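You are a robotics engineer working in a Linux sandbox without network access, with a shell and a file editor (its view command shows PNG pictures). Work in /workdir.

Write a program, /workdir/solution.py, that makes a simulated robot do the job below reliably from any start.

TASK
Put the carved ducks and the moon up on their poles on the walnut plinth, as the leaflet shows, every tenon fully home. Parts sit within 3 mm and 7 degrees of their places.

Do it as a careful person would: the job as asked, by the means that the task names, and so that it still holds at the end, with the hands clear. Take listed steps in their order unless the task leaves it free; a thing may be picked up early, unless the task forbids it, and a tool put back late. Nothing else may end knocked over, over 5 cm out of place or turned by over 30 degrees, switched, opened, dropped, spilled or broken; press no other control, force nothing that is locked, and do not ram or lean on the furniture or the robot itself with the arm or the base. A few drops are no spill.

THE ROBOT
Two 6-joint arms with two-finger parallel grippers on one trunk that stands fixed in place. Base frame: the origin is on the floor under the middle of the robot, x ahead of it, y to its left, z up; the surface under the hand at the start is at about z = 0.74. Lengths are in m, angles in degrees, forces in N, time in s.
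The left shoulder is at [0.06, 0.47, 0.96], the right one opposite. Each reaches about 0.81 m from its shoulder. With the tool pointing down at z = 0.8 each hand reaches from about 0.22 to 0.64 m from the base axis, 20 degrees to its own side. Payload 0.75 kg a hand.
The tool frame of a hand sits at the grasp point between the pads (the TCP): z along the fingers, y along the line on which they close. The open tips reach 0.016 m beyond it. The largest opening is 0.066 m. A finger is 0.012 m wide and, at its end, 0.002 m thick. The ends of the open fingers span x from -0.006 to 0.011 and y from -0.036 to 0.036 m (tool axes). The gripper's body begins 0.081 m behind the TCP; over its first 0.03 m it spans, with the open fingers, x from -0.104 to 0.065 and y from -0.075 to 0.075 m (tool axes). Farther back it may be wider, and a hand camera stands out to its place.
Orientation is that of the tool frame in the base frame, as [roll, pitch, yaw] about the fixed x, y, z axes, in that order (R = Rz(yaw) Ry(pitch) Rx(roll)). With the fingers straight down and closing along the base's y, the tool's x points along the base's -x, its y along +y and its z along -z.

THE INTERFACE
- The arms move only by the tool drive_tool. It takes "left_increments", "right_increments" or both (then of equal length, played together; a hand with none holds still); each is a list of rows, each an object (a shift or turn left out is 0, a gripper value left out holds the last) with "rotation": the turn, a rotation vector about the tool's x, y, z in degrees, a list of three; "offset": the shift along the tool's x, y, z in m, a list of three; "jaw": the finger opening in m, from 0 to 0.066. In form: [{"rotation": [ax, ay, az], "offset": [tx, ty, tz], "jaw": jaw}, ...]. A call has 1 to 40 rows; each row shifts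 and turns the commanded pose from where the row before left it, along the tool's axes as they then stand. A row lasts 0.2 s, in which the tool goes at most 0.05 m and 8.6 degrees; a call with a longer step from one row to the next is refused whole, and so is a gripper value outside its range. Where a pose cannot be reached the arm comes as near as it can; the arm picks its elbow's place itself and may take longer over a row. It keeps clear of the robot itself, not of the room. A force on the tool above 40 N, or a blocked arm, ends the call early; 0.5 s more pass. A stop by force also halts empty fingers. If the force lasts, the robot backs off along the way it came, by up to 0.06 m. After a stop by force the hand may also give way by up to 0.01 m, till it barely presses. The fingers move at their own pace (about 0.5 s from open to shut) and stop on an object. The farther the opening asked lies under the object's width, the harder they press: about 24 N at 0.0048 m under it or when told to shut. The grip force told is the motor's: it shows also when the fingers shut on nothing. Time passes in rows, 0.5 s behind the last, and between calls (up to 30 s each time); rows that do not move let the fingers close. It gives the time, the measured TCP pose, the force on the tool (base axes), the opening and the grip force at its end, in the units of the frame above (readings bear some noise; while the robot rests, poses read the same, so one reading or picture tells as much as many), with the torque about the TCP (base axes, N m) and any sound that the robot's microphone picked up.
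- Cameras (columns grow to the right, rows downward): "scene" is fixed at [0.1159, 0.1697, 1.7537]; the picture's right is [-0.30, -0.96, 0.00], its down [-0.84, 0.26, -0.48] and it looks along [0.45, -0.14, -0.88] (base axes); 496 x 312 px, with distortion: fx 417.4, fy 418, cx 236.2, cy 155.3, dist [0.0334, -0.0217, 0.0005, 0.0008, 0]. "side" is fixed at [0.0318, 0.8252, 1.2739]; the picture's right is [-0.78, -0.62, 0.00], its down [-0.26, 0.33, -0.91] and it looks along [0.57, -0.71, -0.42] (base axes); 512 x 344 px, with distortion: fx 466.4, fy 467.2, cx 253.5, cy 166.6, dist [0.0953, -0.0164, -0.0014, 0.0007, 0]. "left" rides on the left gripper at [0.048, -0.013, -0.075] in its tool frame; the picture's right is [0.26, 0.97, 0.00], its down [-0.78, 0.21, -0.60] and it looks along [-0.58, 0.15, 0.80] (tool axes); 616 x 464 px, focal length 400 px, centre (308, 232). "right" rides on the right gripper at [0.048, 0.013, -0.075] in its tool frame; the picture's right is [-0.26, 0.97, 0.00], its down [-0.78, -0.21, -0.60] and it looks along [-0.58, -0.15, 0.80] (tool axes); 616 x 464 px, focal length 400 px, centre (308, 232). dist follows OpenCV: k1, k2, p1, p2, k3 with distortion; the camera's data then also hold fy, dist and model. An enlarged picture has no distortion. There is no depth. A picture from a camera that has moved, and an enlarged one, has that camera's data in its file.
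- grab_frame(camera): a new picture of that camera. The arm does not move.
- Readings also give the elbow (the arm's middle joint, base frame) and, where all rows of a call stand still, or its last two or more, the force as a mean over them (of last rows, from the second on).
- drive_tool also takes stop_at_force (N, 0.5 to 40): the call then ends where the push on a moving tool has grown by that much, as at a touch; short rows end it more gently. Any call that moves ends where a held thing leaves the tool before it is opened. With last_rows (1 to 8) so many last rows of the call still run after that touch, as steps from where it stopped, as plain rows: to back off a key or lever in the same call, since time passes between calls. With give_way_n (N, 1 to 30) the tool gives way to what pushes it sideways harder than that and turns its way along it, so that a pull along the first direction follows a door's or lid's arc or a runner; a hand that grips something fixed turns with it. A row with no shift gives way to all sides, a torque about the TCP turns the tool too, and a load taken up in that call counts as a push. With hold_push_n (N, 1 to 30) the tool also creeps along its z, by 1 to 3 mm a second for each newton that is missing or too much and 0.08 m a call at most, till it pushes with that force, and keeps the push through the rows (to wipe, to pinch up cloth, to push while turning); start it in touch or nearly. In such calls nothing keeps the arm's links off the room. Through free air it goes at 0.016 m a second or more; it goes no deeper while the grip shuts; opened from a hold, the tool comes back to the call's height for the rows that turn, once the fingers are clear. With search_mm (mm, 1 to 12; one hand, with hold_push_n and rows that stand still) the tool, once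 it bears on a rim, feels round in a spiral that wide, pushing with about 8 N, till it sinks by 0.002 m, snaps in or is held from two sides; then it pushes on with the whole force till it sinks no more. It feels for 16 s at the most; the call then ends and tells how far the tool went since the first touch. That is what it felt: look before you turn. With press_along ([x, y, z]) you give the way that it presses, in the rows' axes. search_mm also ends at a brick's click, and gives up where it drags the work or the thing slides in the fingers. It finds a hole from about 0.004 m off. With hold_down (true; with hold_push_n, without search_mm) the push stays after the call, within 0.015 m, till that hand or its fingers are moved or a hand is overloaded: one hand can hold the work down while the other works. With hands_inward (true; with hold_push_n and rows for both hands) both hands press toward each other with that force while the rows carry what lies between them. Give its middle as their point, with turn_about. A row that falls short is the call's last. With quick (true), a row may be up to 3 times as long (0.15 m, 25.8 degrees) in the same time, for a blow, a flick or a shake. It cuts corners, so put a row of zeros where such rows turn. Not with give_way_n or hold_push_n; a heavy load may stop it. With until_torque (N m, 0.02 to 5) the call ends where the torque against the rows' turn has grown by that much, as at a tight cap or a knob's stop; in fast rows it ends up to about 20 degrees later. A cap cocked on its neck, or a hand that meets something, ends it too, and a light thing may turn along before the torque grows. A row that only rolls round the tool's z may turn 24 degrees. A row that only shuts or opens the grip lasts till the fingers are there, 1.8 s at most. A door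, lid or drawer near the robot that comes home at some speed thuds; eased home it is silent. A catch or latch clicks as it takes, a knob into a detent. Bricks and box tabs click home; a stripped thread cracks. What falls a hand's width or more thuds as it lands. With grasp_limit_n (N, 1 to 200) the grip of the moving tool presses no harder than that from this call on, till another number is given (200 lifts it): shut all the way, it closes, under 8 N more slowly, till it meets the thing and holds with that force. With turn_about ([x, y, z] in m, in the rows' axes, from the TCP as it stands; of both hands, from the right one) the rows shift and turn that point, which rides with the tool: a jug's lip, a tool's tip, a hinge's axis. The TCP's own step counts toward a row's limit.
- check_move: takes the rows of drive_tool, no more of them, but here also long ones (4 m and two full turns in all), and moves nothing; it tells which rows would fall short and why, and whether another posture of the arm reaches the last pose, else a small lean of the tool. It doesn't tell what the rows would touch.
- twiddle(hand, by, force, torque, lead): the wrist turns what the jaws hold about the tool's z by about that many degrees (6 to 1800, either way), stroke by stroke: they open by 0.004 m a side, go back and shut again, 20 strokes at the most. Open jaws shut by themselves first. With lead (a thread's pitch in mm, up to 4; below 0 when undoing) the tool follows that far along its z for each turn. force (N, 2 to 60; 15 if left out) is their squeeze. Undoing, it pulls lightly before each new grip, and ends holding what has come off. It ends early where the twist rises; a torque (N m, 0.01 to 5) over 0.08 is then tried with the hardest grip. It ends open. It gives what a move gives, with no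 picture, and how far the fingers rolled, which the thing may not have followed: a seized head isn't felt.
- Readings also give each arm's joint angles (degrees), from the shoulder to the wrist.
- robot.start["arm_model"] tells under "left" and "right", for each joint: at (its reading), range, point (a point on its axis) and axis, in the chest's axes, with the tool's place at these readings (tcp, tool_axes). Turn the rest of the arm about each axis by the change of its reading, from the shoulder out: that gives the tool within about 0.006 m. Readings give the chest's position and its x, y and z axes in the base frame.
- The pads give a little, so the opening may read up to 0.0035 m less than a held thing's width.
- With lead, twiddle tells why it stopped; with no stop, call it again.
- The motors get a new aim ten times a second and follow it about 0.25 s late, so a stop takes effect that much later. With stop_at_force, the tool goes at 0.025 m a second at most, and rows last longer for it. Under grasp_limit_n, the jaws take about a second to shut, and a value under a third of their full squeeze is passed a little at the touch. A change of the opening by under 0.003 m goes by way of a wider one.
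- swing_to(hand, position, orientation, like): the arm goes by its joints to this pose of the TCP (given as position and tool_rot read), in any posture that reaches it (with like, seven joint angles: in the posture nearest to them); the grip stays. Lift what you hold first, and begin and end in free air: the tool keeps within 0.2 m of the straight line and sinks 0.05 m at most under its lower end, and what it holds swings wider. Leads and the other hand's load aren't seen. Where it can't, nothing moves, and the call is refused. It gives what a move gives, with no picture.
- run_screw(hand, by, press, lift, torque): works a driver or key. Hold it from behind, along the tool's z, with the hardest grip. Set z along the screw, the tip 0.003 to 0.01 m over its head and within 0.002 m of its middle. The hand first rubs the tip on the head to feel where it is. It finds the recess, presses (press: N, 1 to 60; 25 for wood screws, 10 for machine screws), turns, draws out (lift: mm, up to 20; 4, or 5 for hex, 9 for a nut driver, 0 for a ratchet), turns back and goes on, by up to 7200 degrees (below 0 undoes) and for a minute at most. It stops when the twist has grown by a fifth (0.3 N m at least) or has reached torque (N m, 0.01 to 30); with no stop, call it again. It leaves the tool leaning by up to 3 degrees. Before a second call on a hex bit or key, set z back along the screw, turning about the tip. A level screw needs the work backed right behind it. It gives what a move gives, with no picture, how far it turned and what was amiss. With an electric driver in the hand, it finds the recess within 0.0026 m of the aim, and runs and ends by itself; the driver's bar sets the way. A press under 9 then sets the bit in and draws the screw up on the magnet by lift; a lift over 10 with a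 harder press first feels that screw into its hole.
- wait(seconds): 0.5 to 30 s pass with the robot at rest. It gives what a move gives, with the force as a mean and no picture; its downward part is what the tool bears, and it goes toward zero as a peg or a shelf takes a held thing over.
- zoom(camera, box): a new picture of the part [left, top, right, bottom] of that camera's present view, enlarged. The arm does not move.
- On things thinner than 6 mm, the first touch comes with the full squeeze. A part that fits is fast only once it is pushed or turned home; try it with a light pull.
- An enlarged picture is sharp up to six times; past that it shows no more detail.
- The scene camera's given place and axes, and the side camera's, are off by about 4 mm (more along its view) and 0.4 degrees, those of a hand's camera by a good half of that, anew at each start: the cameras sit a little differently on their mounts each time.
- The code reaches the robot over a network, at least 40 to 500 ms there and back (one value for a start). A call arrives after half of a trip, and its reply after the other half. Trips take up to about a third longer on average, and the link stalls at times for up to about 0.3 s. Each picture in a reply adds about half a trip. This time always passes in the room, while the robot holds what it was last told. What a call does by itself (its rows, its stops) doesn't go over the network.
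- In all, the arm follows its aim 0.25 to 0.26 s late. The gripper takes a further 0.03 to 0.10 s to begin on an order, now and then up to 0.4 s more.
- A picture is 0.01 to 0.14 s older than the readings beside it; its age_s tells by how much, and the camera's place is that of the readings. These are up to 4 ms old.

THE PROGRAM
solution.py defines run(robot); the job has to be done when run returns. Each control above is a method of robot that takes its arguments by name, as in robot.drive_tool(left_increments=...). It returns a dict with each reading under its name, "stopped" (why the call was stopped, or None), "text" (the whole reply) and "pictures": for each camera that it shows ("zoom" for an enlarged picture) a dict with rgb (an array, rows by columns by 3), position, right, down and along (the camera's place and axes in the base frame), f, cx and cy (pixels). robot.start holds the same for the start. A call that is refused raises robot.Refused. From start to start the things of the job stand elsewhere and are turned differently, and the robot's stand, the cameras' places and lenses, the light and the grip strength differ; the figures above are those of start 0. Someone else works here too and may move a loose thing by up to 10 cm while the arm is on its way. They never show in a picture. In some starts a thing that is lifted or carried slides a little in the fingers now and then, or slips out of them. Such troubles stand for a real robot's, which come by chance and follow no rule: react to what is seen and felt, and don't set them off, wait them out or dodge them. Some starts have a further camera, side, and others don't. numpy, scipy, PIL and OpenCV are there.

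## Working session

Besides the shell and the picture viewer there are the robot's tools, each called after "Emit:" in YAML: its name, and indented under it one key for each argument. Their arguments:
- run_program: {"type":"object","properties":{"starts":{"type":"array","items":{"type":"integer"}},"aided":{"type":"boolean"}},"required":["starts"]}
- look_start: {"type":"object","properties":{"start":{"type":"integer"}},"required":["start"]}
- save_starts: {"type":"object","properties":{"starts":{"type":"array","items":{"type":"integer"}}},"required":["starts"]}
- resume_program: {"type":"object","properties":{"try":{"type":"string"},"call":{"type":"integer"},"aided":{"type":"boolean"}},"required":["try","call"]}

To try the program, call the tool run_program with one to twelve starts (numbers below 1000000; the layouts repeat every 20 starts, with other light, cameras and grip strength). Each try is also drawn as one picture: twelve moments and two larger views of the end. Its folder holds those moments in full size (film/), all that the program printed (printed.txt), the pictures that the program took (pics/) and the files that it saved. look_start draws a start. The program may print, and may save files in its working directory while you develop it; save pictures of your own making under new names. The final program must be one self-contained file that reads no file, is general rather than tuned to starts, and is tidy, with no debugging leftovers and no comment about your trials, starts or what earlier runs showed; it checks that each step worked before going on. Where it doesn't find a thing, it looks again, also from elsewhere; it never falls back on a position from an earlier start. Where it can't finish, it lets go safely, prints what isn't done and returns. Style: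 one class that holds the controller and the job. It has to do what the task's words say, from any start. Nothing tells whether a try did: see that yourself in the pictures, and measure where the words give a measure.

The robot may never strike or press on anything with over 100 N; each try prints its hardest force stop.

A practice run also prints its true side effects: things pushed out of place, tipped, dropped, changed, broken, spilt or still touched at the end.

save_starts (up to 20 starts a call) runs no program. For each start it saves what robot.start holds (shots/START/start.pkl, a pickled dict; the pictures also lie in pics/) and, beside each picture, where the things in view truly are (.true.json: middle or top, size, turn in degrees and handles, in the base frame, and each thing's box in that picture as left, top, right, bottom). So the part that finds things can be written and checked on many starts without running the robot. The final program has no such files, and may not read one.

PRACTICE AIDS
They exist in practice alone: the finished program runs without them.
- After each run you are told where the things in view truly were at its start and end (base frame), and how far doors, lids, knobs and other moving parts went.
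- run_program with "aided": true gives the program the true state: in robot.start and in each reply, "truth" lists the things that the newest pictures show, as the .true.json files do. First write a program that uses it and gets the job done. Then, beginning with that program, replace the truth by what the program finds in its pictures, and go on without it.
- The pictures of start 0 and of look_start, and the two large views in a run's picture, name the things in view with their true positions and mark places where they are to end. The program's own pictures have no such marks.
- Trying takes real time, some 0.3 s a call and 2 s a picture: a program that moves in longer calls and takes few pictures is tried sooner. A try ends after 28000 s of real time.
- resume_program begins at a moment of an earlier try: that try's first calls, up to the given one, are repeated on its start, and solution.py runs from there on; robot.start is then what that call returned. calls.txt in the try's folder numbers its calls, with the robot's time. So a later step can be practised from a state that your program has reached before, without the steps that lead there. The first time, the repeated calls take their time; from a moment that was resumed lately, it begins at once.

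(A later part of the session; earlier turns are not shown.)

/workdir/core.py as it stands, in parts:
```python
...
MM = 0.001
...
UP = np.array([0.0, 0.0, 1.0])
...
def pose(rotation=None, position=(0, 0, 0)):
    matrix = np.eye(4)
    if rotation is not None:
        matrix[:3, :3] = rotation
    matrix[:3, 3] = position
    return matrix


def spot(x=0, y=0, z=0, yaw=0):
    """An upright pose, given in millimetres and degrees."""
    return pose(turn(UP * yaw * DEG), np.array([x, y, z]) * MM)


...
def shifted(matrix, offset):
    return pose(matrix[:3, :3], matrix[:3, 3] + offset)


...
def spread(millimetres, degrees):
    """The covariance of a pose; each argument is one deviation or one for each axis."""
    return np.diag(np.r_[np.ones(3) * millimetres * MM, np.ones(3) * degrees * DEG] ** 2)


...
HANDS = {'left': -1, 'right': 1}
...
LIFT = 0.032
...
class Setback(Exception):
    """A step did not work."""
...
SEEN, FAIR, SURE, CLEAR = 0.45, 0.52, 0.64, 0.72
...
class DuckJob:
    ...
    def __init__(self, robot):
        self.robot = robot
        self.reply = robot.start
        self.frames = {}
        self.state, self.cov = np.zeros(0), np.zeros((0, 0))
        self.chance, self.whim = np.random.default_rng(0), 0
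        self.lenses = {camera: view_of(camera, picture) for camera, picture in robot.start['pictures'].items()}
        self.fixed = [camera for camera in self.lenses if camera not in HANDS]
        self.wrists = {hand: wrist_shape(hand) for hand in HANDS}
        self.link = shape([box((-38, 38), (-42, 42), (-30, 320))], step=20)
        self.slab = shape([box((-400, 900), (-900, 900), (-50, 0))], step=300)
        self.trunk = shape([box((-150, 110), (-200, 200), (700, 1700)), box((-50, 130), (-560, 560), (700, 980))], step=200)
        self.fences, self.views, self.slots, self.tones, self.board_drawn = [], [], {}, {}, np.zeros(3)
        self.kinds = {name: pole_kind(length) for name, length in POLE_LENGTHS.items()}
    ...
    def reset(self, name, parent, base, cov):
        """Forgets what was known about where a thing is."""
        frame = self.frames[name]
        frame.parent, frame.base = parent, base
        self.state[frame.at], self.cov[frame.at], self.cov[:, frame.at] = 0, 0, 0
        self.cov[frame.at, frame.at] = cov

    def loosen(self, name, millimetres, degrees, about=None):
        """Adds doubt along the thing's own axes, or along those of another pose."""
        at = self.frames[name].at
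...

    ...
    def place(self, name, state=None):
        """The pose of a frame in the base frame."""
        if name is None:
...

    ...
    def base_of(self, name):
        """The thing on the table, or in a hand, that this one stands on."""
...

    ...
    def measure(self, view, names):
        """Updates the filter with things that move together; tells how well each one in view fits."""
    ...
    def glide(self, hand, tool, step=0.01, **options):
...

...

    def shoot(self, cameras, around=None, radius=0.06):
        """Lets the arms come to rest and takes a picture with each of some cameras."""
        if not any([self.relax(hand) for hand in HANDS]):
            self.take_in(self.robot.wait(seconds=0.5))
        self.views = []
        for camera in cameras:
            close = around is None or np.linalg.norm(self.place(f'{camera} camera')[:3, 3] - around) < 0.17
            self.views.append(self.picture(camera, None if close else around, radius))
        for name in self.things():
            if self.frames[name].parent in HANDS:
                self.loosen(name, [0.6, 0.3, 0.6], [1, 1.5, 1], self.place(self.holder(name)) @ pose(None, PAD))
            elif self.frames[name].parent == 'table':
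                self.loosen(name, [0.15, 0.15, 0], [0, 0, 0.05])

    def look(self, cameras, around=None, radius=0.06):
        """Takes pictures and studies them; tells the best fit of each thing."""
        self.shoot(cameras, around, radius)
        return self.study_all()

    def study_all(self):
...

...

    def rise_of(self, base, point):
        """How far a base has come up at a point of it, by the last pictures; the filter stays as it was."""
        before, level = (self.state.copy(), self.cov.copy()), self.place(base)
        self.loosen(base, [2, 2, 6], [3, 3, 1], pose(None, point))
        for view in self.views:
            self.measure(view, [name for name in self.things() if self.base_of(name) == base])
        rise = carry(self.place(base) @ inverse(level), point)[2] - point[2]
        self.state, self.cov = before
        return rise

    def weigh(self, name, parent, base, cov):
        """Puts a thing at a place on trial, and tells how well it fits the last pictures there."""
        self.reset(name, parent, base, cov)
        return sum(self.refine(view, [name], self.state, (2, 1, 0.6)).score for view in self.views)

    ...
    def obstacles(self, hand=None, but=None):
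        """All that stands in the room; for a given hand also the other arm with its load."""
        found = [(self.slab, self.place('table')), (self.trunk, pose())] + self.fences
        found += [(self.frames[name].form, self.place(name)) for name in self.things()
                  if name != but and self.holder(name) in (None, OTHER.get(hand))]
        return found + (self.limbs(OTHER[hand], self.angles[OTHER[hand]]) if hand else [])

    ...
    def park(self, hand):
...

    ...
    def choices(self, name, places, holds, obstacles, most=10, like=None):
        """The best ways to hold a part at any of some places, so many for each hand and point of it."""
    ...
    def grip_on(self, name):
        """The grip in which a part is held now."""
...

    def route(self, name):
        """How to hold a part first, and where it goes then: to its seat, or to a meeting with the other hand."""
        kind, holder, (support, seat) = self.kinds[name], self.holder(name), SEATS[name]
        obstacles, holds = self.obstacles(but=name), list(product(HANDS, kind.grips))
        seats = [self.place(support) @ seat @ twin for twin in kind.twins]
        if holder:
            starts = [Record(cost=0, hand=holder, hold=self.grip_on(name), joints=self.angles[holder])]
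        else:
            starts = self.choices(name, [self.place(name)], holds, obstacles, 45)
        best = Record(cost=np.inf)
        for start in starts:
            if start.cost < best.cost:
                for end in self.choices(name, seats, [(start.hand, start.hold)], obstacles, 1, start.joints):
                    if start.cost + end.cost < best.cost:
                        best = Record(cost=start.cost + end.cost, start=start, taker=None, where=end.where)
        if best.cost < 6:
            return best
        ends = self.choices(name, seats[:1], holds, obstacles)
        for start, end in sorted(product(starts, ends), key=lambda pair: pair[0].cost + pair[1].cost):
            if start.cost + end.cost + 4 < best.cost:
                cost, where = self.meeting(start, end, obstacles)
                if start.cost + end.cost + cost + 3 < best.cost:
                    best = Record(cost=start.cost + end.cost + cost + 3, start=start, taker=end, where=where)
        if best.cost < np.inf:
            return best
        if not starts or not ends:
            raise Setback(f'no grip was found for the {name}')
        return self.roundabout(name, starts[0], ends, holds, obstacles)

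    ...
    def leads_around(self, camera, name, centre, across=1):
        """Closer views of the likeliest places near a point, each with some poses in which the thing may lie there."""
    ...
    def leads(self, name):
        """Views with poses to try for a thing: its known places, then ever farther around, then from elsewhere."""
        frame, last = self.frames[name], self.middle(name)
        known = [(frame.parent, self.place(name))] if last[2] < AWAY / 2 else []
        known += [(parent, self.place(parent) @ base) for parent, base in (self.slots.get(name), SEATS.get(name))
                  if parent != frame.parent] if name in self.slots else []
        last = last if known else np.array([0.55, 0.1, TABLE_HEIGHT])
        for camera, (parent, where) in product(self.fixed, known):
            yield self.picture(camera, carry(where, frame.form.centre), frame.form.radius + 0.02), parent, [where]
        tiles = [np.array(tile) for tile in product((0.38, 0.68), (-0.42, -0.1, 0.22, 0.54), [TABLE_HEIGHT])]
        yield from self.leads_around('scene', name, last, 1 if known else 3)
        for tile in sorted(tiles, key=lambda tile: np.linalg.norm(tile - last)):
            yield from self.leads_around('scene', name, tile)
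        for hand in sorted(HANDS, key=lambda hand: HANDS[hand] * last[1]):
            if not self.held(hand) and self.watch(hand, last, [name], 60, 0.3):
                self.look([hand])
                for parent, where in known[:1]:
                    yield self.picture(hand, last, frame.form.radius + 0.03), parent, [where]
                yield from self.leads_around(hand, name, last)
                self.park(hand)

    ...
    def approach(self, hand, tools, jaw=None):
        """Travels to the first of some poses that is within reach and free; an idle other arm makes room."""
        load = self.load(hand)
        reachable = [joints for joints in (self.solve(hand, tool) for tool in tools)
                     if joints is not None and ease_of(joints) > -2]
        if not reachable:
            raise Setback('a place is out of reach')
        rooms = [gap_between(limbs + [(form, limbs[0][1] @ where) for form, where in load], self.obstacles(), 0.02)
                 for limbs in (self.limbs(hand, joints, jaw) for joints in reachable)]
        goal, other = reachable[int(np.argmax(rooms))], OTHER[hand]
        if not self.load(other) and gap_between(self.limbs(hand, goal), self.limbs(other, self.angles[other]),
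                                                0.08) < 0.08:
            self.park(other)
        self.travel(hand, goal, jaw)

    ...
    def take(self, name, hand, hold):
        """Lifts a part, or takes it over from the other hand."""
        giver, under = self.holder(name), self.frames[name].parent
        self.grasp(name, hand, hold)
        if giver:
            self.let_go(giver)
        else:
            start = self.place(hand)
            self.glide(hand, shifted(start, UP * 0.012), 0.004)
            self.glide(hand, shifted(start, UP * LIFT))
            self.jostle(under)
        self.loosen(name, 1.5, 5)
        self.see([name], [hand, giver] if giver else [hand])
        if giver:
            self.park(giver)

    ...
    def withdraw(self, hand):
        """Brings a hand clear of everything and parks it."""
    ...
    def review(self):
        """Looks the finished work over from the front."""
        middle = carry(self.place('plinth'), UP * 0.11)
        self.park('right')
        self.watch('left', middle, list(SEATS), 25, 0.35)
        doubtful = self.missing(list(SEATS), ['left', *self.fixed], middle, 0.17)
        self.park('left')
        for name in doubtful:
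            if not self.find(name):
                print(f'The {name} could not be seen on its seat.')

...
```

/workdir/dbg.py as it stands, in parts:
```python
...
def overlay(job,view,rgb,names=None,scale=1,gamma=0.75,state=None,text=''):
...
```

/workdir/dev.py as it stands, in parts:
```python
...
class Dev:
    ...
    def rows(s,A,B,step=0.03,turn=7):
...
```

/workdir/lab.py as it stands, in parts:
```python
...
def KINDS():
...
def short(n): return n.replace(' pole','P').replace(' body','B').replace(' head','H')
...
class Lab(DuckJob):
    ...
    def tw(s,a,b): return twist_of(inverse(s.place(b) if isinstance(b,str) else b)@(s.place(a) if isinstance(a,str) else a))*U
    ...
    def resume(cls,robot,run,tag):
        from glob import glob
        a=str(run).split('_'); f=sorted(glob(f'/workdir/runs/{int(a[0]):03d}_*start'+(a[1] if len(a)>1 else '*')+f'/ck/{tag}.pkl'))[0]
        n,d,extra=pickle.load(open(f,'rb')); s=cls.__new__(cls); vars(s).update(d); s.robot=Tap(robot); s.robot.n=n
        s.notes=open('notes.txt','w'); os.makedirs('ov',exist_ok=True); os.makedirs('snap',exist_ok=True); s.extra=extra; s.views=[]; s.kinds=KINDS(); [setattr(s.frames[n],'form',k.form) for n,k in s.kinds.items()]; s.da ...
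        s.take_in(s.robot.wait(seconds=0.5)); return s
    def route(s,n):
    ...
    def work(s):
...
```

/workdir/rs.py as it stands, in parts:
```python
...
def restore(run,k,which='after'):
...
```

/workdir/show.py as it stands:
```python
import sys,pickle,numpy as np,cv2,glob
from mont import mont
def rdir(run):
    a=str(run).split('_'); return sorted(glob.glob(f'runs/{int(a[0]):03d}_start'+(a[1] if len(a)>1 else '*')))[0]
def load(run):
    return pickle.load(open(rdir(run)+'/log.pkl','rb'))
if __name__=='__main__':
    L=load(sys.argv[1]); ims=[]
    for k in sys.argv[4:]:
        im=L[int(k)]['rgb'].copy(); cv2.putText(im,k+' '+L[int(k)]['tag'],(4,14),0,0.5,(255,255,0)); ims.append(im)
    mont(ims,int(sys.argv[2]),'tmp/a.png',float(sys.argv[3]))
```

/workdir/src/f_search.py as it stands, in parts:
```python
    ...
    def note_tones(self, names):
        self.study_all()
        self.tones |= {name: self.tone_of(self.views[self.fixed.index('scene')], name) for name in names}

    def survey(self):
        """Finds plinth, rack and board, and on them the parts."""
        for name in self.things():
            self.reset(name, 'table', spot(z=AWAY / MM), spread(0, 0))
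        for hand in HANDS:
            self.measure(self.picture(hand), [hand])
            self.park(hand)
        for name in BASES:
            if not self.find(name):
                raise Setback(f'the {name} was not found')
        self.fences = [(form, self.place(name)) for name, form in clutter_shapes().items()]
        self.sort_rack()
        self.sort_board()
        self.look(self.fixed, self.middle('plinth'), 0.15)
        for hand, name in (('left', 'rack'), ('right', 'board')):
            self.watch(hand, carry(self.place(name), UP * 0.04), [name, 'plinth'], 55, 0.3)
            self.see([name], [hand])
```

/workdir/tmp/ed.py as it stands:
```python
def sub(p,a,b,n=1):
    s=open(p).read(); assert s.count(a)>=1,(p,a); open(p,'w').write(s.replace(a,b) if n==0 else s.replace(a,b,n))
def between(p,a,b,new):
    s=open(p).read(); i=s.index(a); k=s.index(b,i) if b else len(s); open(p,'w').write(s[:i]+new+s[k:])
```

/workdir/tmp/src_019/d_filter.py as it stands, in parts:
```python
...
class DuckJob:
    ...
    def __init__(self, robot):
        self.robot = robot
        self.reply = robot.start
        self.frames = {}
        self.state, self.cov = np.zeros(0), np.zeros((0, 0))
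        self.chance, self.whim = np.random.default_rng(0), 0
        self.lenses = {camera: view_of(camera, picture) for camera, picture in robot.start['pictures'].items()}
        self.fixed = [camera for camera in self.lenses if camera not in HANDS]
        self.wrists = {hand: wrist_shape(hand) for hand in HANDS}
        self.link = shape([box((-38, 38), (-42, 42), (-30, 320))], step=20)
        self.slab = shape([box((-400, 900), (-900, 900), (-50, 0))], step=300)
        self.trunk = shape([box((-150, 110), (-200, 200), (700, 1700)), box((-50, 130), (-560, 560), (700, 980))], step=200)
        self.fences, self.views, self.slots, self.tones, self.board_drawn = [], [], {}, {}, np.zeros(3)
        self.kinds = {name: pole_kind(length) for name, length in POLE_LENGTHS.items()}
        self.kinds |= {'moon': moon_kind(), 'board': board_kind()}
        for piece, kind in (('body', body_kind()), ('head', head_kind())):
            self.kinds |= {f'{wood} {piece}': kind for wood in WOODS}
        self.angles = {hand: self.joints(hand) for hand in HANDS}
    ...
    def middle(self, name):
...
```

```bash
cd /workdir && cat rs.py | head -30 && cat > t18.py <<'E'
"rise_of on the pictures taken after lifts"
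from rs import *
import re,sys,glob
from show import rdir
for run in sys.argv[1:]:
    L=open(rdir(run)+'/notes.txt').read().split('\n'); out=[]
    j=None
    for i,l in enumerate(L):
        if ' route ' in l and 'None' not in l.split('->')[0]:
            n=' '.join(l.split()[2:4]) if 'moon' not in l else 'moon'
            k=next((a for a in range(i,min(i+14,len(L))) if ' shut ' in L[a]),None)
            if k is None or ' pic ' not in L[k+1]: continue
            p=int(L[k+1].split()[2]); j,v=restore(run,p)[:2]
            base='rack' if 'pole' in n or n=='moon' else 'board'
            j.views=[v]; r=j.rise_of(base,j.place(n)[:3,3]-UP*LIFT); out.append(f'{short(n)} {r*1000:.1f}')
    print(run,'; '.join(out))
E
```

```text
"restore a filter snapshot offline"
import pickle,ov
from lab import *
from show import rdir
class Off(DuckJob):
    tw=Lab.tw; sd=Lab.sd
_J={}
def restore(run,k,which='after'):
    d=ov.snap(run,k); S=d[which]
    if not _J: _J[0]=Off(Record(start=pickle.load(open('/workdir/shots/0/start.pkl','rb')))); _J[1]={n:f.form for n,f in _J[0].frames.items()}
    j=copy.copy(_J[0]); forms=_J[1]; j.slots={}; j.tones={}
    j.frames={n:Record(parent=p,base=b,at=at,form=forms.get(n)) for n,(p,b,at) in S['frames'].items()}
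    j.state,j.cov,j.reply,j.angles,j.aim=S['state'].copy(),S['cov'].copy(),S['reply'],S['angles'],S['aim']
    return j,view(run,k)
def view(run,k):
    d=ov.snap(run,k); v=view_of(d['camera'],d['pic']); v.pic=d['pic']; return v
def rect(j,v,n,z,xs,ys,s=10):
    X,Y=np.meshgrid(np.arange(*xs,1/s),np.arange(*ys,1/s)); P=np.stack([X,Y,X*0+z],-1)*MM
    uv=project(v,carry(inverse(j.place(v.camera+' camera'))@j.place(n),P)).astype(np.float32)
    return cv2.remap(v.pic['rgb'],uv,None,cv2.INTER_CUBIC)
def ckpt(run,tag,cls=None):
    from glob import glob
    n,d,extra=pickle.load(open(sorted(glob(f'{rdir(run)}/ck/{tag}*.pkl'))[0],'rb')); cls=cls or Off; s=cls.__new__(cls); vars(s).update(d); s.views=[]; s.kinds=KINDS()
    for m,k in s.kinds.items(): s.frames[m].form=k.form
    return s
def why(j,n,hand,hold,where):
    names=['table','trunk']+['fB','fR','fP'][:len(j.fences)]+[m for m in j.things() if m!=n]; ob=j.obstacles(but=n); T=where@hold.pose; res=[]
    for sn,st in(('at',T),('back',backed(T)),('up',shifted(T,UP*LIFT))):
        for ln,l in zip(('fing','knu','wrist','link'),j.limbs(hand,j.solve(hand,st),hold.width+SPARE)):
            for nm,o in zip(names,ob): res.append((gap_between([l],[o])*1000,sn,ln,nm))
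```

```bash
cd /workdir && sed -i "s/restore(run,p)\[:2\]/restore(run,p,'before')/" t18.py && python3 t18.py 19_8 19_10 19_11 19_19 19_15 19_18; python3 ov.py 19_18 2 1 269 270
```

```text
19_8 middleP 0.2; longestP 0.6; longP 0.1; paleB 0.3; moon -0.1; walnutB -0.2; shortP -0.4; shortestP -0.5; blackB 0.6; cherryB 0.7; paleH 1.2; cherryH -0.1; walnutH 0.2; blackH -3.0
19_10 middleP -0.1; longestP -0.8; longP -0.9; paleB 0.1; moon -0.4; walnutB -0.4; shortP -1.2; shortestP -0.9; blackB 0.4; cherryB 0.8; paleH -0.7; cherryH 0.7; walnutH -0.6; blackH -4.0
19_11 middleP 3.5; longestP -0.3; longP -0.6; paleB -0.1; moon 0.0; walnutB 0.0; shortP -0.7; shortestP 0.0; blackB 0.9; cherryB -0.5; paleH 0.4; cherryH 0.9; walnutH 0.8; blackH -2.6
19_19 middleP -0.5; longestP -1.6; longP -1.0; paleB -0.1; moon 0.2; walnutB 0.3; shortP -0.6; shortestP -0.7; blackB -0.7; cherryB -1.1; paleH 0.4; cherryH 0.2; walnutH 0.8; blackH -2.2
19_15 middleP 0.7; longestP -0.4; longP -0.6; paleB 0.3; moon 1.0; walnutB 0.0; shortP -0.7; shortestP -0.5; blackB -0.7; cherryB -1.1; paleH 0.1; cherryH 1.3; walnutH 1.9
19_18 middleP 0.5; longestP 1.5; longP 0.3; paleB 0.5; moon -0.6; walnutB -0.5; shortP -0.4; shortestP 0.0; blackB 0.2; cherryB -0.7; paleH 3.9; cherryH 1.2; walnutH 2.2
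```

View /workdir/tmp/a.png

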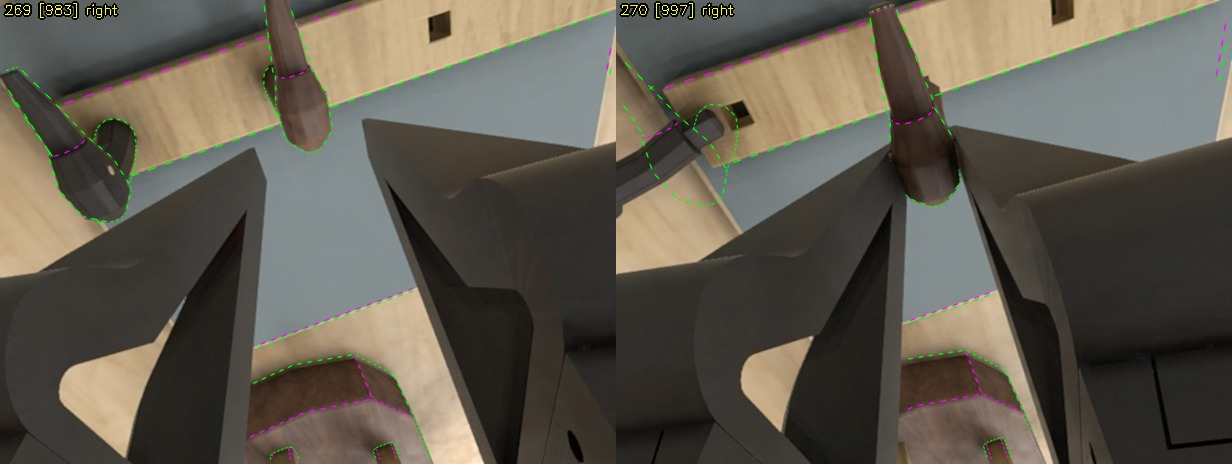

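```bash
cd /workdir && cat > t19.py <<'E'
from rs import *
from dbg import overlay
ims=[]
for run,k in(('19_15',268),('19_18',270)):
    j,v=restore(run,k,'before'); S=j.state.copy(),j.cov.copy()
    print(run,'plinth alone',j.measure(v,['plinth','short pole']))
    for n,mm,dg in(('board',[3,3,0],[0,0,1]),('board',[4,4,10],[4,4,2]),('black head',[2,2,6],6)):
        S1=j.state.copy(),j.cov.copy(); p=j.place(n); j.loosen(n,mm,dg); r=j.measure(v,[n]); print('  ',n,mm,r,j.tw(n,p))
        if n=='board' and mm[2]: j.state,j.cov=S1
    ims.append(overlay(j,v,v.pic['rgb'],text=run))
cv2.imwrite('tmp/a.png',np.hstack(ims)[...,::-1])
E
python3 t19.py; grep -E "^\[9(4[5-9]|5[0-9]|6[0-9])\] pic" runs/019_start15/notes.txt | cut -c1-120
```

```text
19_15 plinth alone {'plinth': np.float64(0.8825341708798327)}
   board [3, 3, 0] {'board': np.float64(0.5255781204462785)} [ 1.5  -1.79  0.    0.   -0.    0.42]
   board [4, 4, 10] {'board': np.float64(0.8640007825773387)} [ 1.51 -4.23  0.38  0.25 -2.39 -0.07]
   black head [2, 2, 6] {'black head': np.float64(0.8208398230537565)} [ 0.94 -3.75  3.7  -0.69  2.56 -1.28]
19_18 plinth alone {'plinth': np.float64(0.8228316090654375), 'short pole': np.float64(0.6966864579543505)}
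   board [3, 3, 0] {'board': np.float64(0.7525531060720146)} [ 5.41 -3.91 -0.02 -0.   -0.   -0.26]
   board [4, 4, 10] {'board': np.float64(0.8628550294931353)} [ 0.2  -2.19  0.13  0.05 -0.42 -0.01]
   black head [2, 2, 6] {'black head': np.float64(0.4371671324082725)} [0. 0. 0. 0. 0. 0.]
[945] pic 268 right f400 1.5s plinth:36 board:52 shortP:27 blackH:60 walnutH:79
[952] pic 269 left f400 0.4s board:87 walnutH:75
[952] pic 270 right f400 0.9s board:90 walnutH:74
[957] pic 271 left f400 1.0s board:87 walnutH:76
[957] pic 272 right f400 0.8s board:91 walnutH:68
```

View /workdir/tmp/a.png

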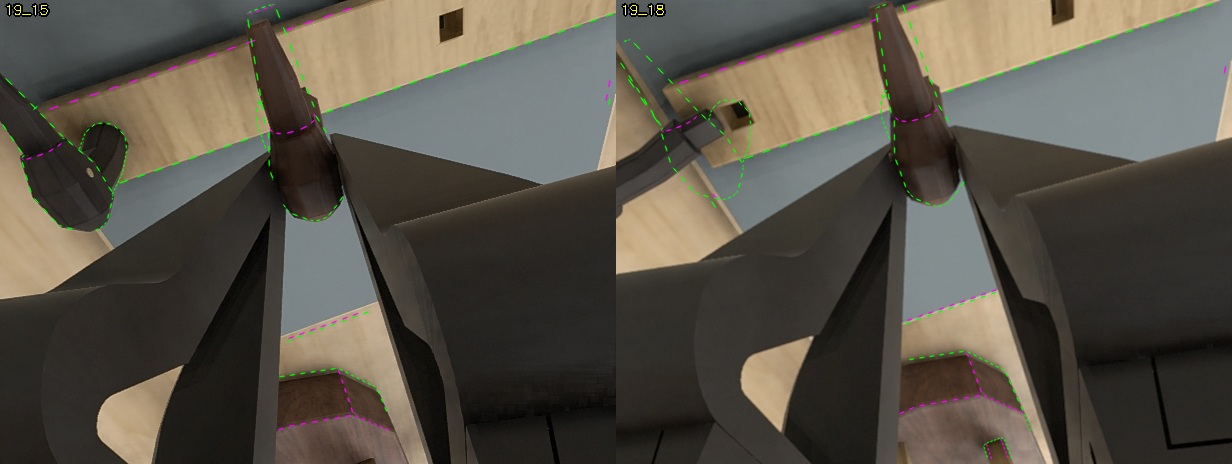

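```bash
cd /workdir && python3 - <<'E'
from ed import *
p='src/e_motion.py'
between(p,'    def rise_of','    def weigh','')
sub(p,'''    def shoot(self, cameras, around=None, radius=0.06):
        """Lets the arms come to rest and takes a picture with each of some cameras."""''','''    def look(self, cameras, around=None, radius=0.06):
        """Takes the pictures first and then studies them; tells the best fit of each thing."""''')
sub(p,'''
    def look(self, cameras, around=None, radius=0.06):
        """Takes pictures and studies them; tells the best fit of each thing."""
        self.shoot(cameras, around, radius)
''','')
p='src/g_hands.py'
sub(p,'''            self.glide(hand, shifted(start, UP * 0.012), 0.004)
            self.glide(hand, shifted(start, UP * LIFT))''','''            for height, step in ((0.009, MM), (0.018, MM), (LIFT, 5 * MM)):
                self.glide(hand, shifted(start, UP * height), step)''')
sub(p,'''        """Lifts a part, or takes it over from the other hand."""''','''        """Takes a part over from the other hand, or lifts it, so slowly that its tenon takes nothing along."""''')
sub(p,'            self.park(other)','            self.withdraw(other)')
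sub(p,'            self.park(giver)','            self.withdraw(giver)')
sub('src/f_search.py','''                yield from self.leads_around(hand, name, last)
                self.park(hand)''','''                yield from self.leads_around(hand, name, last)
                self.withdraw(hand)''')
p='src/h_job.py'
sub(p,"self.park('right')","self.withdraw('right')"); sub(p,"self.park('left')","self.withdraw('left')")
p='src/e_plan.py'
sub(p,"found = [(self.slab, self.place('table')), (self.trunk, pose())] + self.fences\n","found = [(self.slab, self.place('table')), (self.trunk, pose())]\n        found += [(form, shifted(where, -UP * self.leeway)) for form, where in self.fences]\n")
sub('src/d_filter.py',"self.chance, self.whim = np.random.default_rng(0), 0","self.chance, self.whim, self.leeway = np.random.default_rng(0), 0, 0")
p='src/e_route.py'
between(p,"        obstacles, holds = self.obstacles(but=name), list","        best = Record(cost=np.inf)\n        for start in starts",'''        holds = list(product(HANDS, kind.grips))
        starts = ([Record(cost=0, hand=holder, hold=self.grip_on(name), joints=self.angles[holder])] if holder
                  else self.first_grips(name, holds))
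        obstacles, seats = self.obstacles(but=name), [self.place(support) @ seat @ twin for twin in kind.twins]
''')
sub(p,'''    def route(self''','''    def first_grips(self, name, holds):
        """The ways to pick a part up; one that has strayed toward other things is given more leeway there."""
        for self.leeway in (0, 0.02, 0.04, 0.07):
            starts = self.choices(name, [self.place(name)], holds, self.obstacles(but=name), 45)
            if starts:
                return starts
        self.leeway = 0
        raise Setback(f'no grip was found for the {name}')

    def route(self''')
sub(p,'''        if not starts or not ends:
            raise Setback(f'no grip was found for the {name}')''','''        if not ends:
            raise Setback(f'no grip brings the {name} to its seat')''')
p='src/f_search.py'
sub(p,'''        self.study_all()
        self.tones |=''','''        """Keeps the colours of some parts, which must nearly all show where they were dealt."""
        shares = self.study_all()
        if sum(shares.get(name, 0) < SEEN for name in names) > 1:
            raise Setback(f'the parts on the {self.base_of(names[0])} were not made out')
        self.tones |=''')
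sub('lab.py',"s.data=[]\n        s.take_in","s.data=[]; s.leeway=0\n        s.take_in")
sub('rs.py',"s.views=[]; s.kinds=KINDS()","s.views=[]; s.kinds=KINDS(); s.leeway=0")
E
./mk.sh; sed -n '/def look/,/def study_all/p' core.py; for s in 8 10 11 13 15 17 18 19; do grep -E "pic [0-9]+ (scene|side)" runs/019*start$s/notes.txt | awk 'NR<=40' | grep -E "moon|H:|B:" | sed -n '1,8p' | cut -c1-170 | awk 'NR==1||NR==2||NR>=7'; done 2>/dev/null | head -30; time python3 t7.py 0 2>&1 | tail -22
```

```text
    def look(self, cameras, around=None, radius=0.06):
        """Takes the pictures first and then studies them; tells the best fit of each thing."""
        if not any([self.relax(hand) for hand in HANDS]):
            self.take_in(self.robot.wait(seconds=0.5))
        self.views = []
        for camera in cameras:
            close = around is None or np.linalg.norm(self.place(f'{camera} camera')[:3, 3] - around) < 0.17
            self.views.append(self.picture(camera, None if close else around, radius))
        for name in self.things():
            if self.frames[name].parent in HANDS:
                self.loosen(name, [0.6, 0.3, 0.6], [1, 1.5, 1], self.place(self.holder(name)) @ pose(None, PAD))
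            elif self.frames[name].parent == 'table':
                self.loosen(name, [0.15, 0.15, 0], [0, 0, 0.05])
        return self.study_all()

    def study_all(self):
[160] pic 116 scene f1056 0.3s plinth:90 rack:80 middleP:81 longestP:74 longP:82 moon:81 shortP:78 shortestP:72
[160] pic 117 side f771 0.4s plinth:79 board:74 rack:85 middleP:74 longestP:79 longP:79 moon:81 shortP:75 shortestP:76
[164] pic 118 scene f1167 0.4s plinth:88 board:85 paleB:88 walnutB:89 blackB:88 cherryB:88 paleH:87 cherryH:83 walnutH:84 blackH:81
[164] pic 119 side f1418 0.4s plinth:83 board:85 middleP:78 paleB:87 walnutB:85 shortestP:79 blackB:77 cherryB:84 paleH:87 cherryH:89 walnutH:87 blackH:77
[27] pic 15 scene f1380 1.5s plinth:85 rack:82 middleP:80 longestP:78 longP:76 moon:82 shortP:78 shortestP:75
[27] pic 16 side f873 1.1s plinth:82 board:68 rack:80 middleP:78 longestP:82 longP:78 moon:84 shortP:80 shortestP:76
[30] pic 17 scene f1557 0.4s plinth:87 board:73 paleB:88 walnutB:89 blackB:90 cherryB:89 paleH:84 cherryH:81 walnutH:81 blackH:82
[30] pic 18 side f1412 0.6s plinth:71 board:70 paleB:83 walnutB:79 blackB:82 walnutH:90 blackH:86
[25] pic 14 scene f1064 0.5s plinth:89 rack:84 middleP:82 longestP:80 longP:81 moon:76 shortP:79 shortestP:78
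[25] pic 15 side f1310 1.2s plinth:70 rack:85 middleP:81 longestP:81 longP:82 moon:77 shortP:78 shortestP:78
[28] pic 16 scene f1155 1.6s plinth:86 board:81 paleB:89 walnutB:88 blackB:89 cherryB:88 paleH:83 cherryH:85 walnutH:86 blackH:82
[28] pic 17 side f1828 1.2s plinth:81 board:82 paleB:82 blackB:86 blackH:77
[44] pic 27 side f812 1.2s plinth:81 board:66 rack:48 middleP:29 longestP:33 longP:40 moon:30 shortP:41 shortestP:38
[48] pic 29 side f846 0.3s plinth:79 board:65 rack:50 middleP:27 longestP:33 longP:38 moon:27 shortP:41 shortestP:36
[48] pic 28 scene f1126 0.5s plinth:86 board:78 rack:65 middleP:23 longP:39 walnutB:87 shortestP:13 paleH:84 blackH:72
[48] pic 29 side f846 0.5s plinth:79 board:69 rack:50 middleP:26 longestP:32 longP:38 paleB:88 moon:27 walnutB:91 shortP:41 shortestP:36 blackB:85 cherryB:87 paleH:83 che
[24] pic 14 scene f1001 0.5s plinth:88 rack:82 middleP:78 longestP:79 longP:78 moon:80 shortP:77 shortestP:75
[24] pic 15 side f829 0.4s plinth:79 board:79 rack:87 middleP:81 longestP:82 longP:81 moon:80 shortP:79 shortestP:80
[28] pic 16 scene f1204 0.4s plinth:90 board:81 paleB:87 walnutB:88 blackB:87 cherryB:88 paleH:83 cherryH:86 walnutH:86 blackH:79
[28] pic 17 side f1410 0.4s plinth:87 board:86 paleB:84 walnutB:86 shortestP:84 blackB:84 cherryB:83 paleH:87 cherryH:87 walnutH:86 blackH:86
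[28] pic 16 scene f984 0.4s plinth:88 rack:83 middleP:80 longestP:77 longP:73 moon:79 shortP:78 shortestP:73
[28] pic 17 side f1385 0.4s plinth:86 rack:82 middleP:78 longestP:86 longP:84 moon:78 shortP:81 shortestP:78
[32] pic 19 side f856 0.5s plinth:78 board:76 rack:80 longestP:78 longP:89 paleB:75 moon:77 walnutB:74 blackB:81 cherryB:77
[32] pic 18 scene f1177 0.4s plinth:90 board:78 paleB:88 walnutB:88 blackB:89 cherryB:88 paleH:85 cherryH:83 walnutH:86 blackH:82
[26] pic 15 scene f1427 0.6s plinth:88 rack:83 middleP:80 longestP:71 longP:72 moon:79 shortP:79 shortestP:73
[26] pic 16 side f829 1.6s plinth:80 board:70 rack:60 middleP:39 longestP:50 longP:40 moon:29 shortP:41 shortestP:35
[29] pic 17 scene f1538 1.5s plinth:85 board:83 paleB:88 walnutB:86 blackB:89 cherryB:87 paleH:84 cherryH:81 walnutH:83 blackH:79
[29] pic 18 side f1426 1.4s plinth:80 board:79 middleP:27 paleB:83 walnutB:85 blackB:82 cherryB:83 paleH:82 cherryH:87 walnutH:86 blackH:83
route middle pole 5.1s 2.5 left [ 0.  0. 85.] [ 0.   -0.87 -0.5 ] None
route longest pole 7.7s 1.9 left [ 0.  0. 88.] [-0.    0.5  -0.87] None
   travel left 2.7
route long pole 3.5s 0.9 left [ 0.  0. 43.] [ 0.   -0.5  -0.87] None
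route pale body 5.2s 8.6 right [ 3  0 14] [-0.   -0.26 -0.97] left
route moon 1.1s 1.9 left [ 0  0 23] [ 0.   -0.71 -0.71] None
route walnut body 1.6s 8.7 right [10  0 14] [ 0.    0.26 -0.97] left
route short pole 4.1s 1.2 left [ 0.  0. 27.] [ 0.    0.5  -0.87] None
route shortest pole 4.2s 1.4 left [ 0.  0. 35.] [-0.   -0.5  -0.87] None
route black body 3.9s 8.4 right [ 3  0 14] [-0.   -0.5  -0.87] left
route cherry body 2.7s 8.1 right [17  0 14] [ 0.    0.26 -0.97] left
route pale head 6.4s 8.1 right [-1.  0. 40.] [ 0.  0. -1.] left
route cherry head 6.3s 6.8 right [-1.  0. 40.] [ 0.    0.5  -0.87] left
route walnut head 4.9s 7.2 right [-1.  0. 40.] [ 0.  0. -1.] left
route black head 2.4s 7.2 right [-1.  0. 40.] [-0. -0. -1.] left
All parts are home.
0 board [ 0.55 -0.16  0.74] 107s
real	1m48.316s
user	1m40.378s
sys	0m0.233s
```

```bash
cd /workdir && free -m | head -2; grep -E "side" runs/019*start19/notes.txt | head -14 | cut -c1-150; grep -E "pic [0-9]+ side" runs/019*start19/notes.txt | tail -3 | cut -c1-150; python3 ov.py 19_19 2 1 16 18
```

```text
               total        used        free      shared  buff/cache   available
Mem:            3991         355        3462          13         413        3636
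[10] pic 5 side f919 1.5s plinth:79
[15] pic 9 side f1177 0.3s plinth:79 board:73
[22] pic 14 side f874 0.4s plinth:79 board:65 rack:54
[26] pic 16 side f829 0.2s plinth:78 board:70 rack:55
[26] pic 16 side f829 1.6s plinth:80 board:70 rack:60 middleP:39 longestP:50 longP:40 moon:29 shortP:41 shortestP:35
[29] pic 18 side f1426 0.4s plinth:80 board:72 middleP:25
[29] pic 18 side f1426 0.7s plinth:79 board:76 middleP:25 paleB:84 walnutB:83 blackB:82 cherryB:82
[29] pic 18 side f1426 0.6s plinth:80 board:77 middleP:26 paleB:83 walnutB:84 blackB:82 cherryB:83
[29] pic 18 side f1426 1.4s plinth:80 board:79 middleP:27 paleB:83 walnutB:85 blackB:82 cherryB:83 paleH:82 cherryH:87 walnutH:86 blackH:83
[29] pic 18 side f1426 1.0s plinth:80 board:80 middleP:26 paleB:83 walnutB:85 blackB:83 cherryB:84 paleH:82 cherryH:87 walnutH:88 blackH:83
[33] pic 20 side f1112 1.6s plinth:79 board:81 rack:44 middleP:40 paleB:83 moon:33 walnutB:85 shortP:32 shortestP:30 blackB:84 cherryB:83 paleH:80 che
[77] pic 31 side f2812 0.7s plinth:80 board:59 paleB:85 walnutB:88 cherryB:86 cherryH:87 walnutH:88 blackH:82 middleP:80
[98] pic 37 side f2213 1.1s plinth:83 board:70 middleP:78 paleB:85 walnutB:89 blackB:82 cherryB:89 cherryH:87 walnutH:89 blackH:87
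[98] measure 37 side {'middle pole': 0.78}
[1109] pic 317 side f2780 0.5s board:66 middleP:79 longestP:82 paleB:76 moon:81 shortP:68 blackB:76 paleH:83 cherryH:85 blackH:81
[1109] pic 317 side f2780 0.6s board:66 middleP:79 longestP:82 paleB:76 moon:81 shortP:67 blackB:76 paleH:83 cherryH:85 blackH:81
[1138] pic 324 side f950 0.7s plinth:77 board:83 rack:57 middleP:75 longestP:80 longP:81 paleB:81 moon:79 walnutB:88 shortP:81 shortestP:84 blackB:79 
```

View /workdir/tmp/a.png

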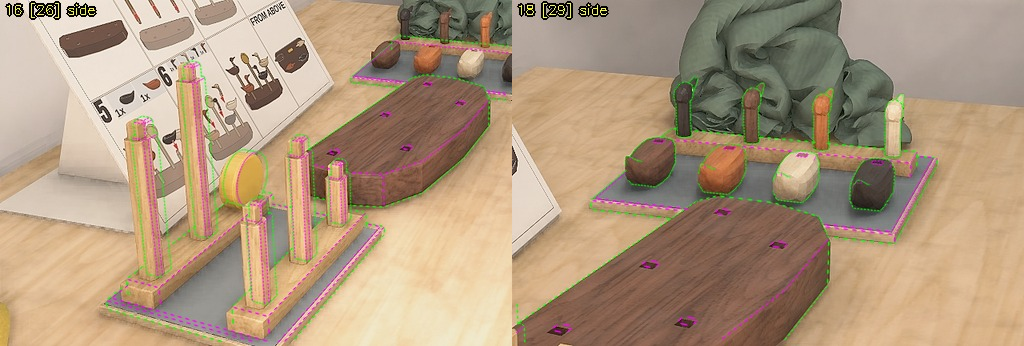

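```bash
cd /workdir && cat > t20.py <<'E'
from rs import *
from itertools import permutations
for run,k in(('19_8',116),('19_10',15),('19_11',14),('19_15',14),('19_18',16),('19_19',15)):
    j,v=restore(run,k,'after'); j.views=[v]; assert v.camera=='scene'
    names, slots = [*POLE_LENGTHS, 'moon'], [spot(*slot, RACK_TOP) for slot in RACK_SLOTS]
    cov, costs = spread([0.4, 0.4, 0.1], [0.4, 0.4, 1]), []
    for n in names: j.reset(n, 'table', spot(z=AWAY / MM), cov)
    for name in names:
        costs.append([-j.weigh(name, 'rack', slot, cov) for slot in slots]); j.reset(name, 'table', spot(z=AWAY / MM), cov)
    C=np.array(costs); R=sorted((C[range(6),p].sum(),p) for p in permutations(range(6)))
    print(run,[(round(c,1),p) for c,p in R[:2]])
E
python3 t20.py; for i in $(seq 0 19); do ls shots/$i/pics | grep -c side.png; done | tr '\n' ' '
```

```text
19_8 [(np.float64(-67.6), (4, 0, 2, 1, 3, 5)), (np.float64(-58.0), (4, 2, 0, 1, 3, 5))]
19_10 [(np.float64(-61.1), (4, 0, 2, 1, 3, 5)), (np.float64(-54.9), (0, 4, 2, 1, 3, 5))]
19_11 [(np.float64(-73.6), (4, 0, 2, 1, 3, 5)), (np.float64(-62.8), (0, 4, 2, 1, 3, 5))]
19_15 [(np.float64(-63.0), (4, 0, 2, 1, 3, 5)), (np.float64(-53.1), (4, 2, 0, 1, 3, 5))]
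19_18 [(np.float64(-67.6), (4, 0, 2, 1, 3, 5)), (np.float64(-58.7), (4, 2, 0, 1, 3, 5))]
19_19 [(np.float64(-66.6), (4, 0, 2, 1, 3, 5)), (np.float64(-58.6), (4, 0, 2, 3, 1, 5))]
1 1 1 1 1 1 1 1 1 1 1 1 1 1 1 1 1 1 1 1 
```

```bash
cd /workdir && python3 - <<'E'
from ed import *
p='src/f_search.py'
sub(p,'''        """Finds plinth, rack and board, and on them the parts."""
''','''        """Finds plinth, rack and board, and on them the parts; flatter views join once all that is known."""
        self.fixed = ['scene']
''')
sub(p,'''        self.look(self.fixed, self.middle('plinth'), 0.15)
''','''        self.fixed = [camera for camera in self.lenses if camera not in HANDS]
        self.look(self.fixed, self.middle('plinth'), 0.22)
''')
sub(p,"self.views[self.fixed.index('scene')]","self.views[0]")
sub('src/d_filter.py',"self.fixed = [camera for camera in self.lenses if camera not in HANDS]","self.fixed = ['scene']")
E
./mk.sh; cat > solution.py <<'E'
import sys; sys.path.insert(0,"/workdir")
from lab import *
def run(robot): Lab(robot).work()
E
cp solution.py tmp/wrap.py; python3 -c "import lab"
rm -rf runs/00* runs/01[0-5]*
```

```text
(no output)
```

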